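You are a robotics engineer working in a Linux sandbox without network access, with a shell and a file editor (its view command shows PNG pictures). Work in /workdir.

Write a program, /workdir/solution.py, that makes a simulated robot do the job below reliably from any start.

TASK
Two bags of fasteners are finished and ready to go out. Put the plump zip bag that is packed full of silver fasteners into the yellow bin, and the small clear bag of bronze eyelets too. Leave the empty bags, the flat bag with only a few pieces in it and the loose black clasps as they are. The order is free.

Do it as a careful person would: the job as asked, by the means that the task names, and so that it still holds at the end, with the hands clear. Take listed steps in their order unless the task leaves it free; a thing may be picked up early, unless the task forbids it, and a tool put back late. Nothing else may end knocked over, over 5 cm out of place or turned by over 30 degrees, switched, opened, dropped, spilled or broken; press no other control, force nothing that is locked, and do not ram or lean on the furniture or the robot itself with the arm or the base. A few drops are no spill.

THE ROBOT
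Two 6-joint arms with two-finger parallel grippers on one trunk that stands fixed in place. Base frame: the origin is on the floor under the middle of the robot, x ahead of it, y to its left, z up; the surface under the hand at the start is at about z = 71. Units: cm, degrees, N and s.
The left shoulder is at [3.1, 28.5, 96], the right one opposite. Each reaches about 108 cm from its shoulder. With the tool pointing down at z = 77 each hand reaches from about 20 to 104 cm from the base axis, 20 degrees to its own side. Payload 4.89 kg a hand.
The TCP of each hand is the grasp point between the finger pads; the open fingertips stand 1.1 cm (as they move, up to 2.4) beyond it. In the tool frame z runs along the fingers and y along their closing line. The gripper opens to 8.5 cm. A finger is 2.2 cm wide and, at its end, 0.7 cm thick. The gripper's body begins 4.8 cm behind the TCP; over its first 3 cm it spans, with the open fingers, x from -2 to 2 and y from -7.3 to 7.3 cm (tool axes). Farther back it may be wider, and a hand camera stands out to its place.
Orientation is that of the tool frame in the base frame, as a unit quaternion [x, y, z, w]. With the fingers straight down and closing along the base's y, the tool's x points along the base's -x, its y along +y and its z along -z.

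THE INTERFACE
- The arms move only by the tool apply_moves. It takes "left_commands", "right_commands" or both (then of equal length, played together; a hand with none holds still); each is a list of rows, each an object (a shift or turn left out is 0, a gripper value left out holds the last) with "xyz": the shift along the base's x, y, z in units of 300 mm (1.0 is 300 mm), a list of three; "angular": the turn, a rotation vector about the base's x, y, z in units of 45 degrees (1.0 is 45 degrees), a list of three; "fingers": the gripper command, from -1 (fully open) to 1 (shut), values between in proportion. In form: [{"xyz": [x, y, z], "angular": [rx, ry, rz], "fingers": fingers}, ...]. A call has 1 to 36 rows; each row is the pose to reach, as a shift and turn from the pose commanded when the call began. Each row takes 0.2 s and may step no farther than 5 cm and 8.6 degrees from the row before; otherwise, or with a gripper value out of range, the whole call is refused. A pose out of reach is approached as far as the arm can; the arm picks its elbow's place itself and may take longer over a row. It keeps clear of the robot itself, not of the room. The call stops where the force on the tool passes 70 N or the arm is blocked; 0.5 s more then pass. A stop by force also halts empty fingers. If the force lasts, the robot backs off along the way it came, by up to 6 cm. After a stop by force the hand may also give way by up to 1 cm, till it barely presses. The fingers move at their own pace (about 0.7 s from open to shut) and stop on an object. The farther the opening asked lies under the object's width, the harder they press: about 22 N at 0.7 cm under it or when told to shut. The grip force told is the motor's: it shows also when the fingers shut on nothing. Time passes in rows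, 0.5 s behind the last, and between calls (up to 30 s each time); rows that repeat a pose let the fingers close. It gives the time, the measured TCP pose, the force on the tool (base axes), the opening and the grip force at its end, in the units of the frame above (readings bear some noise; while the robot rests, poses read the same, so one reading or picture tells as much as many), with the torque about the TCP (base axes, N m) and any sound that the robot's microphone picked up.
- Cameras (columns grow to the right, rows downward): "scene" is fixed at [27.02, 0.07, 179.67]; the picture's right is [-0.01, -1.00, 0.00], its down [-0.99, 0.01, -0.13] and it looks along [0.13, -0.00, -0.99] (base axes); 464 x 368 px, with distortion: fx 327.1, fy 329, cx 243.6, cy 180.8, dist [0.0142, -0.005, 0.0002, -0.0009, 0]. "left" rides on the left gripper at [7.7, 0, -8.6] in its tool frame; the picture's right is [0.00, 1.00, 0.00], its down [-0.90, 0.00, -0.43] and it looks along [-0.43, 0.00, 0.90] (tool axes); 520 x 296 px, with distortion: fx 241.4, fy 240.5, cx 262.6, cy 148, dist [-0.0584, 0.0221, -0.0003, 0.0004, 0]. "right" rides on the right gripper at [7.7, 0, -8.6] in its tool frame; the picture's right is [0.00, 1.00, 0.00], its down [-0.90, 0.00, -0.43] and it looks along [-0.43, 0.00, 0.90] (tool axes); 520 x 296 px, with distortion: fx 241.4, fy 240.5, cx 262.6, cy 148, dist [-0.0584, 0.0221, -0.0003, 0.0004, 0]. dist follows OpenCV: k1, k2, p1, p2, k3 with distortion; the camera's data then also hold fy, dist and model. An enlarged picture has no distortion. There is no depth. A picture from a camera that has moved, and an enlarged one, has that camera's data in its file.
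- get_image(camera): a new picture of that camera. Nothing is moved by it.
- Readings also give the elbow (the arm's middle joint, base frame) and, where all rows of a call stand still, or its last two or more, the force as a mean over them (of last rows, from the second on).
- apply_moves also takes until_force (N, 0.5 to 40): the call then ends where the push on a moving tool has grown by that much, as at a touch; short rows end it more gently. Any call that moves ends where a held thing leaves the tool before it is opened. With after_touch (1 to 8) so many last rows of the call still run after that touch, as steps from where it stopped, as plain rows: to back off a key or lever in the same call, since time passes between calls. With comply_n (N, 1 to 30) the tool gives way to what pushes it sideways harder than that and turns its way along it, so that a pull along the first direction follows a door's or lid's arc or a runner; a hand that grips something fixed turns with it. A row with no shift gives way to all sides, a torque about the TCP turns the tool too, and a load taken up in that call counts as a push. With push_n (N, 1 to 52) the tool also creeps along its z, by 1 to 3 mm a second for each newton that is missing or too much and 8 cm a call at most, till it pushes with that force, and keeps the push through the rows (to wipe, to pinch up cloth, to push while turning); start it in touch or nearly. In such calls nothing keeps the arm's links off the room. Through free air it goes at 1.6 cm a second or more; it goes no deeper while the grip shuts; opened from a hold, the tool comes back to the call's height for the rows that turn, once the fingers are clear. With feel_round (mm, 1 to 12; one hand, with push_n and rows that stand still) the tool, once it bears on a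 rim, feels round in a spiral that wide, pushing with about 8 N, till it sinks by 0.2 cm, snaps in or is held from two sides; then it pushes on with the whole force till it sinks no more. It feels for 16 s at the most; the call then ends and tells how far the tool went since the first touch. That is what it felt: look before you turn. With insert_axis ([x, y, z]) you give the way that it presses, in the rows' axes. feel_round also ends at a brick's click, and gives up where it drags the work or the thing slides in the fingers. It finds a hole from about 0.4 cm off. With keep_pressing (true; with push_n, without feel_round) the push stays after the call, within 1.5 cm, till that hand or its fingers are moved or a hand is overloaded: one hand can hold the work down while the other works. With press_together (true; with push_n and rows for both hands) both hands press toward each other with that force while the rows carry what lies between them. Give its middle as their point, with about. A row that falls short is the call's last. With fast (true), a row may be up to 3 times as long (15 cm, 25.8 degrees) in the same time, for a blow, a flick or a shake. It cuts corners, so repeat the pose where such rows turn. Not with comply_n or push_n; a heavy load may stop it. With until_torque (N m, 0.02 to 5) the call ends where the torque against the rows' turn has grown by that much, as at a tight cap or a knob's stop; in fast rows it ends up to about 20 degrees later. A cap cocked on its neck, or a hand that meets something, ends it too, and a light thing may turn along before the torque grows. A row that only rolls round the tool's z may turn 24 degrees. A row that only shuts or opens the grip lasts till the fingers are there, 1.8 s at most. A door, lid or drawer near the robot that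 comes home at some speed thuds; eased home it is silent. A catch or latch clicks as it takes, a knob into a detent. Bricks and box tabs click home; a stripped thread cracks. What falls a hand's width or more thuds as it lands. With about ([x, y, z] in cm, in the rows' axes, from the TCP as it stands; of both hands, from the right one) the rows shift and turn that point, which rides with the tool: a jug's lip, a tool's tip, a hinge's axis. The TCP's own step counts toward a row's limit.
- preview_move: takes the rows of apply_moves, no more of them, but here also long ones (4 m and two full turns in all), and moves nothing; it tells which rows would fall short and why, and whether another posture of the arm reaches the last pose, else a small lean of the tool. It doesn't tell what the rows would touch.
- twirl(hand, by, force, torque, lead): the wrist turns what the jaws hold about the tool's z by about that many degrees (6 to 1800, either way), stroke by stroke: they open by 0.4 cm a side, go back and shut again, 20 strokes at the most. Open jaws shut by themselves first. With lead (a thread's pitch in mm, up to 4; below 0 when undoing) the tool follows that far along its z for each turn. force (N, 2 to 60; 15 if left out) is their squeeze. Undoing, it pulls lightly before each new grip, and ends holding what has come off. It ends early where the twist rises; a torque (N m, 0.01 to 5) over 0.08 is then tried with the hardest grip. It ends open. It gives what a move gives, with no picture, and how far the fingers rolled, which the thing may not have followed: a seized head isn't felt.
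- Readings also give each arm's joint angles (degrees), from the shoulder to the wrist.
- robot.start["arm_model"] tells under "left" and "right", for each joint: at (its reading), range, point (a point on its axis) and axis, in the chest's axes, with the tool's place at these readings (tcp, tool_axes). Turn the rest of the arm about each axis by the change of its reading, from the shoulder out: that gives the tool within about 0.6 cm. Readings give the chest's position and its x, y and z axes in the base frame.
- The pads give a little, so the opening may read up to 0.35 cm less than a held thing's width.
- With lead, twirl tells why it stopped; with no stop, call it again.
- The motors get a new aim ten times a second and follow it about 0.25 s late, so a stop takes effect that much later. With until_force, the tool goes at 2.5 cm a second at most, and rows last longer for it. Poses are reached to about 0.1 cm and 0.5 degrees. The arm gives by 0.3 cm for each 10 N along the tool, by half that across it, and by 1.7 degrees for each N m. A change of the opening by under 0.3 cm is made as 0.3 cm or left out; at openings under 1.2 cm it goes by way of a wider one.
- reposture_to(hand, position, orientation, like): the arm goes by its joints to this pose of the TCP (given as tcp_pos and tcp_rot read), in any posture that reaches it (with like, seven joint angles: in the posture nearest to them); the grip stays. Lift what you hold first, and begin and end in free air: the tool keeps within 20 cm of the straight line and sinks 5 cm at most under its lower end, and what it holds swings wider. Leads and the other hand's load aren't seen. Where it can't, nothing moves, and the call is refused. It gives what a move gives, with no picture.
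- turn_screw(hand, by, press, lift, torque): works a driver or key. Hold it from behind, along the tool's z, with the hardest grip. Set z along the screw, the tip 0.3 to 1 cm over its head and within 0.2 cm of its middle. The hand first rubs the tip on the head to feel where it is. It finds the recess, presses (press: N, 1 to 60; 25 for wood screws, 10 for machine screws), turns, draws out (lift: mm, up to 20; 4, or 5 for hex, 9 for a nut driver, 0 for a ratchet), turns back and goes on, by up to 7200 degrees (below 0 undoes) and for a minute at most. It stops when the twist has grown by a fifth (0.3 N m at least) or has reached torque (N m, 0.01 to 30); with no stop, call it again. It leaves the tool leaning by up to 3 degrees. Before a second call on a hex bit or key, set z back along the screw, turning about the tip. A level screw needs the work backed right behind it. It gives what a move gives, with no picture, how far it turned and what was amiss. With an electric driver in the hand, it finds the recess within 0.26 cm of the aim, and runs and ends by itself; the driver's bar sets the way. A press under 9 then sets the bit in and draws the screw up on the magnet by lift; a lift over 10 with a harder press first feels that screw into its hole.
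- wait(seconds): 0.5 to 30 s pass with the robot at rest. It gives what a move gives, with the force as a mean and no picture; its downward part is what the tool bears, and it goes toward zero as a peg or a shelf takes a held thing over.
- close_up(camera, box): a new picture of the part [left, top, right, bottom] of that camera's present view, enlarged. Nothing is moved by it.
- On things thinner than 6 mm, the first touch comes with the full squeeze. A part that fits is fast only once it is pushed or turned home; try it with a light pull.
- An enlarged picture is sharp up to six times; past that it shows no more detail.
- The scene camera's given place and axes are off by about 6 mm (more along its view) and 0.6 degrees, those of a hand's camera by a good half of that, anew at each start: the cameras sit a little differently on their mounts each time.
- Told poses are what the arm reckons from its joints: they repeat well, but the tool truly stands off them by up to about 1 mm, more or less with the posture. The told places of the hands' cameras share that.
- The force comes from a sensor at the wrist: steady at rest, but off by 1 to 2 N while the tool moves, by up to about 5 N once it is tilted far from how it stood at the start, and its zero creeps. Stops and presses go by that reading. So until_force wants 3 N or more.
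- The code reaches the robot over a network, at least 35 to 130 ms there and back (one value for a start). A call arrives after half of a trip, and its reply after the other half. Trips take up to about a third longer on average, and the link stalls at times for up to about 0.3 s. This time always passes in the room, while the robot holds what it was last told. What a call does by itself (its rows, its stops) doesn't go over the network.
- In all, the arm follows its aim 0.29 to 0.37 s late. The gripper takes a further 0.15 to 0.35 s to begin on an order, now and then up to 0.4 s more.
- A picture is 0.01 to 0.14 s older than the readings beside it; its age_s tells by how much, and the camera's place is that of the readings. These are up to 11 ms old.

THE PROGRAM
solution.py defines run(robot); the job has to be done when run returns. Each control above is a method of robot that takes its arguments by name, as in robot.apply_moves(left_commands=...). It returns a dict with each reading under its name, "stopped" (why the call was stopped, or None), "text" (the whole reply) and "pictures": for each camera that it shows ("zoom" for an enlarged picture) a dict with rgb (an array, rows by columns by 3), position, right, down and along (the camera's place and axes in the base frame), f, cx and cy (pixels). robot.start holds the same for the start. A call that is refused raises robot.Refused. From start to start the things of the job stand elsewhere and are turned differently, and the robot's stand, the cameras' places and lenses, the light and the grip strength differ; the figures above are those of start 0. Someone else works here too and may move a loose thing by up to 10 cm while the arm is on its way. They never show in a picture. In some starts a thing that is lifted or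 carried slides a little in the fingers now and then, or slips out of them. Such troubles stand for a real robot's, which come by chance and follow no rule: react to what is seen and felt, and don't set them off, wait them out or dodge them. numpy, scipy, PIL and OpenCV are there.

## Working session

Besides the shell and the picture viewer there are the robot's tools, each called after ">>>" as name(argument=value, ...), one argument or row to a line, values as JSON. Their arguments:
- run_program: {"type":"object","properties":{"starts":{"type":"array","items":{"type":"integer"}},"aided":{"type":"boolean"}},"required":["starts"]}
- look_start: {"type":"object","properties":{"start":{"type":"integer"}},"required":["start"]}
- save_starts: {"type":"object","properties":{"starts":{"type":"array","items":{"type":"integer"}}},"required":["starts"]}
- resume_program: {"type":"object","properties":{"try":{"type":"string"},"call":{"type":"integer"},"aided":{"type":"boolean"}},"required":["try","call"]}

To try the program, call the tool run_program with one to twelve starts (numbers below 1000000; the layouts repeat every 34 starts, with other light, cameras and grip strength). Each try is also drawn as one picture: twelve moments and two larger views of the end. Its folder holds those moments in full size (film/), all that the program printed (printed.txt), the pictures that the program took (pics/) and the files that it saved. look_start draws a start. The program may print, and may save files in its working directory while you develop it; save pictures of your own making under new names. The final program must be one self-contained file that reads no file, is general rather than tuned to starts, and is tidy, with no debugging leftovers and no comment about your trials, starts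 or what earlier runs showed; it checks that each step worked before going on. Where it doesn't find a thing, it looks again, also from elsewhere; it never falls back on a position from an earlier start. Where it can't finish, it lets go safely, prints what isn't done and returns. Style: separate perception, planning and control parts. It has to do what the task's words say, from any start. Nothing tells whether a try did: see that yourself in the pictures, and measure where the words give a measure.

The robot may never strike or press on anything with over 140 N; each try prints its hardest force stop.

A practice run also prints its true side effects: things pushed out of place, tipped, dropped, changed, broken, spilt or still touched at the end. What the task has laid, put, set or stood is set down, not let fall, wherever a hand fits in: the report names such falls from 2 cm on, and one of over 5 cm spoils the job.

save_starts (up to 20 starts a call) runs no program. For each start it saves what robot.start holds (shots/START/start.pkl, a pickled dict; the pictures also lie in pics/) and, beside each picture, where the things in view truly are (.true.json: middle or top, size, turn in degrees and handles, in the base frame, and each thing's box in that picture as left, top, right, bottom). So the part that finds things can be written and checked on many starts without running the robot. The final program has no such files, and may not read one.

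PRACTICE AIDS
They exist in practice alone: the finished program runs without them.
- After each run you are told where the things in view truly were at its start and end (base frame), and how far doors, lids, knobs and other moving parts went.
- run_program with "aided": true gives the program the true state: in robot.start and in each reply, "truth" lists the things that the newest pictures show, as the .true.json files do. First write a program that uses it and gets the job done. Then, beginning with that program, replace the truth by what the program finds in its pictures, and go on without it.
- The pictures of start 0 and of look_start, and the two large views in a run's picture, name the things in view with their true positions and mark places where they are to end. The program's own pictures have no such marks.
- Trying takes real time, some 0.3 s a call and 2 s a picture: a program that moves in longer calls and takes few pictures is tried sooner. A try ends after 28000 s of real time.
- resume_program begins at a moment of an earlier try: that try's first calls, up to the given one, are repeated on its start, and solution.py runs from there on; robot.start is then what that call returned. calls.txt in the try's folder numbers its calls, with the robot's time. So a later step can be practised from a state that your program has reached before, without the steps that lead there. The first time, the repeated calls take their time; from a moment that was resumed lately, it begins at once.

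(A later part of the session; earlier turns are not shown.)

View /workdir/dev/v.png

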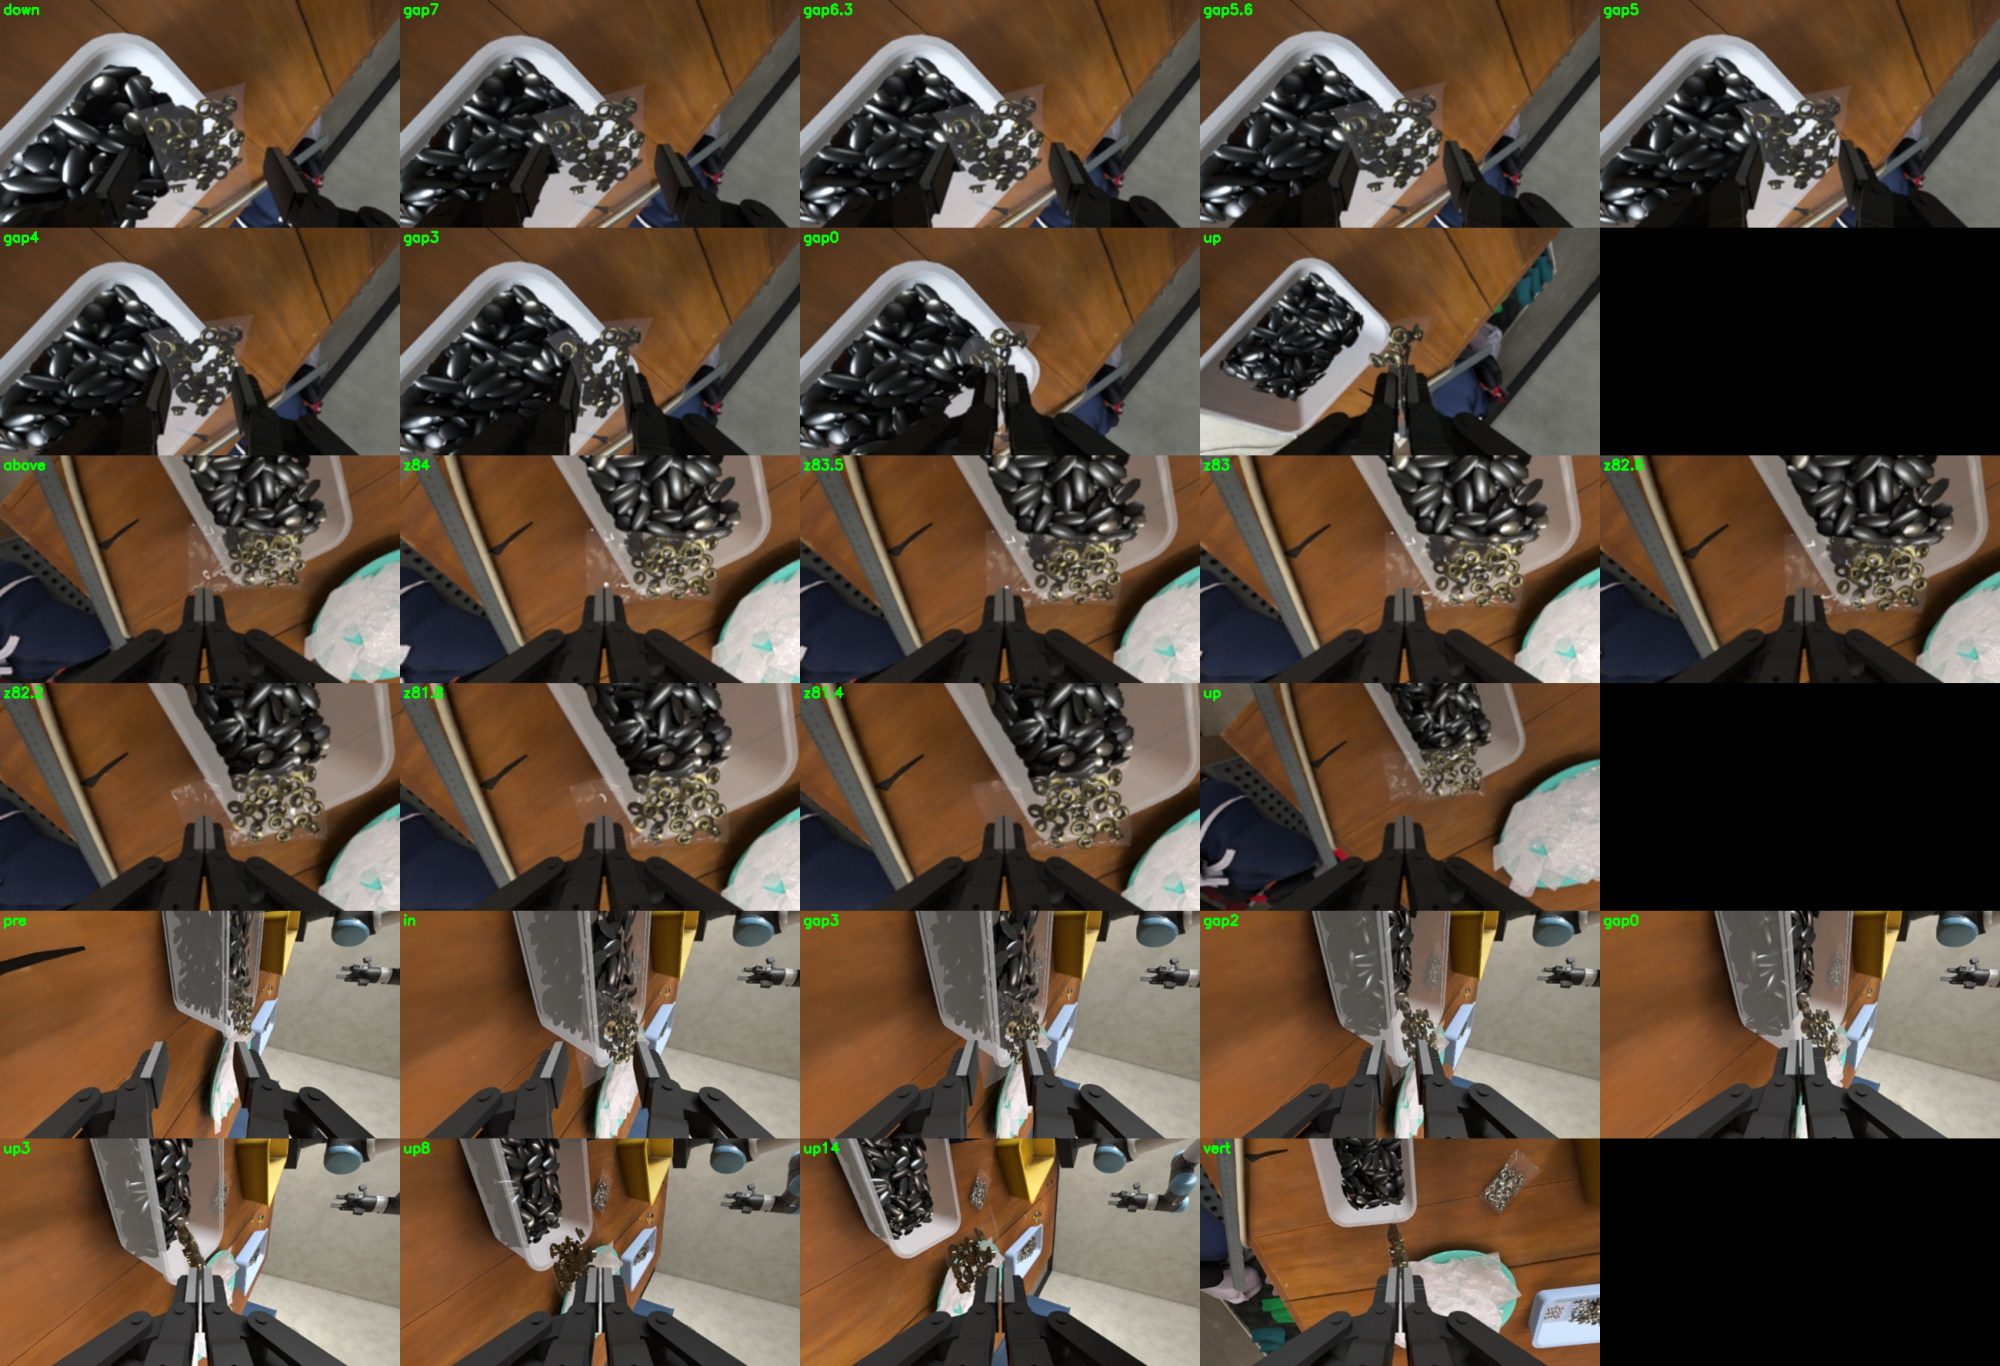

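```bash
cd /workdir; cat dev/build.sh; for f in dev/parts/a_head.py dev/parts/b_perception.py; do echo "=== $f"; cat $f; done
```

```text
#!/bin/bash
cd /workdir/dev/parts
if [ "$1" = final ]; then cat a_head.py b_perception.py c_planning.py d_control.py > /workdir/solution.py
else cat a_head.py b_perception.py c_planning.py d_control.py z_dev.py $2 > /workdir/solution.py; fi
python3 -m py_compile /workdir/solution.py && rm -rf /workdir/__pycache__
=== dev/parts/a_head.py
"""Put the full bag of silver fasteners and the bag of bronze eyelets into the yellow bin.

Lengths are in cm and angles in degrees, in the robot's base frame.
"""
from dataclasses import dataclass
from functools import cached_property

import cv2
import numpy as np
from scipy.optimize import minimize
from scipy.spatial.transform import Rotation

SNAPS, EYELETS = "bag of silver fasteners", "bag of bronze eyelets"

TABLE_Z = 71.0
BAG_Z = TABLE_Z + 1.2                   # contents of a bag that lies on the table
RIM_Z = TABLE_Z + 8.0                   # rim of the bin and of the clasp tub
BIN_RIM, BIN_FLOOR = np.array([12.6, 9.6]), np.array([10.9, 7.9])       # half length, half width
TUB_RIM, TUB_FLOOR = np.array([8.65, 5.95]), np.array([7.0, 4.3])
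WORKSPACE = np.array([[5.0, -95.0], [105.0, 75.0]])


def heading(angle):
    return np.array([np.cos(np.radians(angle)), np.sin(np.radians(angle))])


def bearing(vector):
    return np.degrees(np.arctan2(vector[1], vector[0]))


def wrap(angle, period=360.0):
    return (angle + period / 2) % period - period / 2


def distance(a, b):
    return float(np.linalg.norm(np.asarray(a)[:2] - np.asarray(b)[:2]))


def at_height(xy, z):
    xy = np.asarray(xy, float)[..., :2]
    return np.concatenate([xy, np.full(xy.shape[:-1] + (1,), z)], axis=-1)


def fingertip_reach(gap):
    """How far the fingertips stand beyond the TCP; they swing forward as they close."""
    return np.sqrt(5.715 ** 2 - (gap / 2 - 0.49) ** 2) - 3.22


=== dev/parts/b_perception.py
# ----------------------------------------------------------------------------- perception

PX_PER_CM = 6


def blur(field, sigma):
    return cv2.GaussianBlur(field.astype(np.float32), (0, 0), sigma)


def disc(radius):
    n = int(round(radius * PX_PER_CM))
    return cv2.getStructuringElement(cv2.MORPH_ELLIPSE, (2 * n + 1, 2 * n + 1))


def morph(mask, operation, radius):
    return cv2.morphologyEx(mask.astype(np.uint8), operation, disc(radius)) > 0


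def local_mean(field, radius, inner=0.0):
    """Mean over a disc, or over a ring, round each cell."""
    kernel = disc(radius).astype(np.float32)
    if inner:
        hole = disc(inner)
        kernel -= np.pad(hole, (len(kernel) - len(hole)) // 2)
    return cv2.filter2D(field.astype(np.float32), -1, kernel / kernel.sum(), borderType=cv2.BORDER_CONSTANT)


def ramp(value, zero, one):
    return np.clip((value - zero) / (one - zero), 0.0, 1.0)


def log_colour(rgb):
    """Red over green, green over blue and brightness, as logarithms: shade leaves the first two alone."""
    r, g, b = np.moveaxis(np.log(rgb + 3.0), -1, 0)
    return r - g, g - b, g


def project(picture, points):
    """Pixel columns and rows of points, and whether they fall inside the picture."""
    offset = np.asarray(points, float) - picture["position"]
    depth = offset @ picture["along"]
    x, y = (offset @ picture[axis] / np.maximum(depth, 0.1) for axis in ("right", "down"))
    k1, k2, p1, p2, k3 = picture.get("dist", np.zeros(5))
    r2 = np.minimum(x * x + y * y, 3.0)
    gain = 1 + r2 * (k1 + r2 * (k2 + r2 * k3))
    u = picture["cx"] + picture["f"] * (x * gain + 2 * p1 * x * y + p2 * (r2 + 2 * x * x))
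    v = picture["cy"] + picture.get("fy", picture["f"]) * (y * gain + p1 * (r2 + 2 * y * y) + 2 * p2 * x * y)
    rows, columns = picture["rgb"].shape[:2]
    return u, v, (depth > 1) & (u >= 0) & (u <= columns - 1) & (v >= 0) & (v <= rows - 1)


def gripper_mask(picture, position, rotation, gap):
    """The pixels of a hand camera's picture that its own fingers cover."""
    tip, inner = fingertip_reach(gap), gap / 2 - 0.15
    pad = [(1.3, inner, tip + 0.2), (1.3, inner + 1.2, tip + 0.2), (1.3, inner, tip - 5), (1.3, inner + 2, tip - 5)]
    links = [(2, inner, tip - 3.8), (2, inner + 2.2, tip - 3.8), (2, inner + 3.2, tip - 5.5), (2, 7.5, -6), (2, 0, -6)]
    mask = np.zeros(picture["rgb"].shape[:2], np.uint8)
    for part in (pad, links):
        for side in (-1, 1):
            corners = [(face * x, side * y, z) for x, y, z in part for face in (-1, 1)]
            u, v, _ = project(picture, position + rotation.apply(corners))
            cv2.fillConvexPoly(mask, cv2.convexHull(np.int32(np.c_[u, v])), 1)
    return mask


class Shot:
    """A picture, with enlarged parts of it, white-balanced by the wood of the table."""

    def __init__(self, picture, enlarged=(), covered=None):
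        self.picture, self.enlarged, self.covered = picture, list(enlarged), covered
        self.position = np.asarray(picture["position"], float)
        red, yellow, light = log_colour(blur(picture["rgb"], 1.5))
        lit = (light > np.log(25)) & (picture["rgb"].max(axis=2) < 245)
        wood = lit & (red > 0.28) & (yellow > 0.25) & (yellow - 1.5 * red < 0.35)
        self.cast = np.array([0.0, 0.0, np.median(light)])
        if wood.sum() > 500:
            self.cast[[0, 2]] = np.median(red[wood]) - 0.42, np.median(light[wood])
        grey = lit & (abs(red - self.cast[0]) < 0.08) & (abs(yellow - 0.1) < 0.25) & (light > self.cast[2] - 0.2)
        if grey.sum() > 500:
            self.cast[1] = np.median(yellow[grey])

    def sample(self, points):
        """Colours that a grid of points has in the pictures, and which of the points are in view."""
        rgb, seen = np.zeros(points.shape, np.float32), np.zeros(points.shape[:2], bool)
        reach = np.linalg.norm(points.mean(axis=(0, 1)) - self.position)
        for picture in [self.picture] + self.enlarged:
            u, v, inside = project(picture, points)
            u, v = u.astype(np.float32), v.astype(np.float32)
            smooth = blur(picture["rgb"], max(0.3, 0.4 * picture["f"] / reach / PX_PER_CM))
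            if self.covered is not None:
                inside &= cv2.remap(self.covered, u, v, cv2.INTER_NEAREST) == 0
            rgb[inside] = cv2.remap(smooth, u, v, cv2.INTER_LINEAR)[inside]
            seen |= inside
        return rgb, seen


class TopView:
    """A shot redrawn on a level plane, as if seen from straight above."""

    def __init__(self, shot, corners, z):
        self.shot, self.origin, self.z = shot, np.asarray(corners[0], float), z
        rows, columns = np.round((corners[1] - self.origin) * PX_PER_CM).astype(int)
        self.xy = self.origin + np.dstack(np.mgrid[:rows, :columns]) / PX_PER_CM
        self.rgb, self.seen = shot.sample(at_height(self.xy, z))
        red, yellow, _ = log_colour(self.smoothed(self.rgb, 0.12))
        self.red, self.yellow = red - shot.cast[0], yellow - shot.cast[1]
        self.light = np.log(self.rgb[..., 1] / np.exp(shot.cast[2]) + 0.25)
        self.gold = self.yellow - 1.5 * self.red
        self.plastic = self.seen & (self.gold > 0.5) & (self.yellow > 0.75)
        self.wood = self.seen & (self.red > 0.24) & (self.yellow > 0.1) & ~self.plastic

    @classmethod
    def around(cls, shot, centre, half, z):
        return cls(shot, np.asarray(centre)[:2] + [[-half], [half]], z)

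    def smoothed(self, field, sigma):
        seen = self.seen if field.ndim == 2 else np.dstack([self.seen] * 3)
        return blur(field * seen, sigma * PX_PER_CM) / np.maximum(blur(seen, sigma * PX_PER_CM), 1e-3)

    def lookup(self, field, xy):
        cell = np.round((np.asarray(xy)[..., :2] - self.origin) * PX_PER_CM).astype(int)
        cell = np.clip(cell, 0, np.array(field.shape[:2]) - 1)
        return field[cell[..., 0], cell[..., 1]]

    def near(self, xy, radius):
        return np.linalg.norm(self.xy - np.asarray(xy)[:2], axis=-1) < radius

    def peak(self, score):
        cell = np.unravel_index(np.argmax(score), score.shape)
        return self.xy[cell], float(score[cell])

    @cached_property
    def sparkle(self):
        """Fine texture that runs in all directions, as heaped metal parts have it and edges have not."""
        light = self.smoothed(self.light, 0.1)
        inside = morph(self.seen, cv2.MORPH_ERODE, 0.3)
        dx, dy = (g * inside * PX_PER_CM for g in np.gradient(light))
        xx, xy, yy = (blur(g, 0.5 * PX_PER_CM) for g in (dx * dx, dx * dy, dy * dy))
        return np.sqrt(np.maximum((xx + yy) / 2 - np.hypot((xx - yy) / 2, xy), 0))

    @cached_property
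    def bulky(self):
        """Whatever is not bare table and is wider than a bag."""
        return morph(~self.wood, cv2.MORPH_OPEN, 4.0)

    @cached_property
    def table(self):
        """The table top: the convex hull of the larger stretches of wood."""
        _, labels, stats, _ = cv2.connectedComponentsWithStats(np.uint8(morph(self.wood, cv2.MORPH_OPEN, 1.0)))
        areas = np.r_[0, stats[1:, cv2.CC_STAT_AREA]]
        cells = np.argwhere(areas[labels] > 0.1 * areas.max())
        mask = np.zeros(self.wood.shape, np.uint8)
        if len(cells):
            cv2.fillConvexPoly(mask, cv2.convexHull(np.int32(cells[:, ::-1])), 1)
        return mask > 0


@dataclass
class Clump:
    """A small heap of glinting parts on the table."""
    xy: np.ndarray
    axis: float
    sparkle: float
    area: float
    red: float
    yellow: float
    light: float

    @property
    def silver(self):
        return self.sparkle > 0.4 and self.area > 9 and self.red < 0.15 and -0.15 < self.yellow < 0.25 and self.light > -0.2


def find_clumps(view):
    sparkle = view.sparkle * (view.seen & view.table & ~view.bulky)
    clumps = []
    for _ in range(15):
        xy, strength = view.peak(local_mean(sparkle, 1.8))
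        if strength < 0.25:
            break
        metal = view.near(xy, 4.5) & (sparkle > 0.5 * strength) & ~view.wood
        sparkle[view.near(xy, 5.0)] = 0
        area = metal.sum() / PX_PER_CM ** 2
        if area > 4:
            colour = (float(np.median(field[metal])) for field in (view.red, view.yellow, view.light))
            clumps.append(Clump(*centroid_and_axis(view, metal), strength, area, *colour))
    return clumps


def centroid_and_axis(view, weight):
    points, weight = view.xy[weight > 0], weight[weight > 0].astype(float)
    spread = np.cov(points.T, aweights=weight)
    return np.average(points, axis=0, weights=weight), bearing(np.linalg.eigh(spread)[1][:, 1])


@dataclass
class Box:
    """An open container that stands on the table."""
    centre: np.ndarray
    yaw: float
    rim: np.ndarray
    floor: np.ndarray
    quality: float = 0.0

    @property
    def axes(self):
        return np.array([heading(self.yaw), heading(self.yaw + 90)])

    def inside_by(self, xy):
        """How far points lie within the walls; negative outside."""
        return (self.floor - abs((np.asarray(xy)[..., :2] - self.centre) @ self.axes.T)).min(axis=-1)

    def nearest_corner(self, xy):
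        """The rim's corner next to a point, and the outward direction of its diagonal."""
        signs = np.where(self.axes @ (xy[:2] - self.centre) < 0, -1, 1)
        return self.centre + (signs * self.rim) @ self.axes, bearing(signs @ self.axes)


def outline_score(view, material, rim, floor, poses, step):
    """For poses (x, y, yaw) of a box: how much of its silhouette has the material just inside and none outside."""
    camera = view.shot.position
    shrink = (camera[2] - RIM_Z) / (camera[2] - TABLE_Z)
    centre, axes = poses[:, :2], [heading(poses[:, 2]).T, heading(poses[:, 2] + 90).T]
    fits = []
    for k in (0, 1):
        along = np.linspace(-1, 1, 2 * int(rim[1 - k])) * (rim[1 - k] - 1.5)
        for outward in (axes[k], -axes[k]):
            foot = shrink * (floor[k] + 0.2) + (1 - shrink) * ((camera[:2] - centre) * outward).sum(axis=1)
            middle = centre + outward * np.maximum(rim[k], foot)[:, None]
            edge = middle[:, None] + along[None, :, None] * axes[1 - k][:, None]
            inner, outer = edge - step * outward[:, None], edge + step * outward[:, None]
            fit = view.lookup(material, inner) - view.lookup(material, outer) - 0.5 * view.lookup(view.wood, inner)
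            fits.append(fit * view.lookup(view.seen, inner) * view.lookup(view.seen, outer))
    return np.hstack(fits).mean(axis=1)


def fit_box(view, material, rim, floor, middle, search):
    """Coarse to fine search for a box whose centre is within the search distance of the middle."""
    poses = np.mgrid[-search:search + 1:1.5, -search:search + 1:1.5, 0:180:6].reshape(3, -1).T + [*middle, 0]
    for step in (1.5, 1.0, 0.6, 0.5):
        scores = outline_score(view, view.smoothed(material, step / 2) * view.seen, rim, floor, poses, step)
        best = poses[np.argsort(-scores)[:4]]
        poses = (best[:, None] + np.mgrid[-2:3, -2:3, -2:3].reshape(3, -1).T * [1, 1, 4] * step / 4).reshape(-1, 3)
    return Box(best[0, :2], best[0, 2], rim, floor, float(scores.max())) if scores.max() > 0.13 else None


def find_bin(shot):
    view = TopView(shot, WORKSPACE, RIM_Z)
    middle, share = view.peak(local_mean(view.plastic, 8.0))
    if share < 0.2:
        return None
    view = TopView.around(shot, middle, 30.0, RIM_Z)
    return fit_box(view, ramp(np.minimum(view.gold - 0.5, view.yellow - 0.75), -0.15, 0.15), BIN_RIM, BIN_FLOOR, middle, 12)


def find_tub(view):
    """The tub is known by a glinting black heap with white, and not the tray's blue, round it."""
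    grey = view.seen & (abs(view.red) < 0.15) & (view.yellow > -0.16) & (view.yellow < 0.3)
    white = grey & (view.light > 0.45)
    black = view.seen & ~view.wood & ~view.plastic & (view.light < -0.25)
    blue = view.seen & (view.yellow < -0.13) & (view.light > 0.45)
    score = np.minimum.reduce([local_mean(black, 4.0) / 0.5, local_mean(view.sparkle, 4.0) / 0.6,
                               (local_mean(white, 8.5, 4.5) - local_mean(blue, 8.5, 4.5)) / 0.25])
    middle, strength = view.peak(score * view.table)
    return fit_box(view, ramp(view.red, 0.3, 0.1), TUB_RIM, TUB_FLOOR, middle, 6) if strength > 0.5 else None


def find_eyelets_in_tub(view, tub):
    """Middle of the patch that is more golden than the grey of the tub and its clasps."""
    region = view.seen & (tub.inside_by(view.xy) > -5)
    grey = region & (view.red < 0.15) & (abs(view.yellow) < 0.35) & (view.light > -0.3)
    if grey.sum() < 30 * PX_PER_CM ** 2:
        return None
    rgb = view.smoothed(view.rgb, 0.1)
    r, g, b = np.moveaxis(rgb / np.median(rgb[grey] / rgb[grey][:, 1:2], axis=0), -1, 0)
    brass = np.clip((g - b - 1.2 * abs(r - g)) / np.exp(view.shot.cast[2]), 0, 0.3) * (region & (view.red < 0.3))
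    brass *= view.sparkle > 0.2
    xy, strength = view.peak(local_mean(brass, 2.2))
    if strength < 0.045:
        return None
    for _ in range(3):
        weight = ramp(brass, 0.4 * strength, 1.0 * strength) * view.near(xy, 4.0)
        xy = centroid_and_axis(view, weight)[0]
    return xy


@dataclass
class Sighting:
    """The contents of a bag, and the tub if the bag lies on that."""
    position: np.ndarray
    axis: float = 0.0
    tub: Box = None


def find_bag(bag, shot, clutter, expected=None):
    """The silver bag is known by its colour; the eyelets by theirs on the tub, and elsewhere by being new there."""
    corners = WORKSPACE if expected is None else expected.position[:2] + [[-22.0], [22.0]]
    if bag == EYELETS and (expected is None or expected.tub is not None):
        view = TopView(shot, corners, RIM_Z)
        tub = find_tub(view)
        xy = None if tub is None else find_eyelets_in_tub(view, tub)
        if xy is not None:
            return Sighting(at_height(xy, view.z), tub=tub)
    clumps = find_clumps(TopView(shot, corners, BAG_Z))
    if bag == SNAPS and any(clump.silver for clump in clumps):
        clumps = [clump for clump in clumps if clump.silver]
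    elif expected is None:
        clumps = [clump for clump in clumps if clutter is not None and clump.sparkle > 0.35 and clump.area > 7
                  and all(distance(clump.xy, xy) > 3.5 for xy in clutter)]
    if expected is None:
        clump = max(clumps, key=lambda c: c.sparkle * c.area, default=None)
    else:
        clumps = [clump for clump in clumps if distance(clump.xy, expected.position) < 4.5]
        clump = min(clumps, key=lambda c: distance(c.xy, expected.position), default=None)
    return None if clump is None else Sighting(at_height(clump.xy, BAG_Z), clump.axis)


def mean_axis(angles):
    return bearing(heading(2 * np.array(angles)).sum(axis=1)) / 2


def combine(sightings, shots):
    """One sighting from those of several shots taken round the bag: where their lines of sight meet."""
    rays = [(s.position - shot.position) / np.linalg.norm(s.position - shot.position) for s, shot in zip(sightings, shots)]
    across = [np.eye(3) - np.outer(ray, ray) for ray in rays]
    point = np.linalg.solve(sum(across), sum(a @ shot.position for a, shot in zip(across, shots)))
    if max(np.linalg.norm(a @ (point - shot.position)) for a, shot in zip(across, shots)) > 1.2:
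        return None
    tubs = [s.tub for s in sightings if s.tub is not None]
    tub = None
    if tubs:
        tub = Box(np.mean([t.centre for t in tubs], axis=0), mean_axis([t.yaw for t in tubs]), TUB_RIM, TUB_FLOOR)
    return Sighting(point, mean_axis([s.axis for s in sightings]), tub)


def glint_near(shot, xy, z, radius):
    """Middle of the glinting parts that lie within the radius of a point, or None."""
    view = TopView.around(shot, xy, radius + 5.0, z)
    sparkle = view.sparkle * view.seen
    middle, strength = view.peak(local_mean(sparkle, 1.8) * view.near(xy, radius))
    if strength < 0.2:
        return None
    return centroid_and_axis(view, (sparkle > 0.6 * strength) & view.near(middle, 4.5))[0]
```

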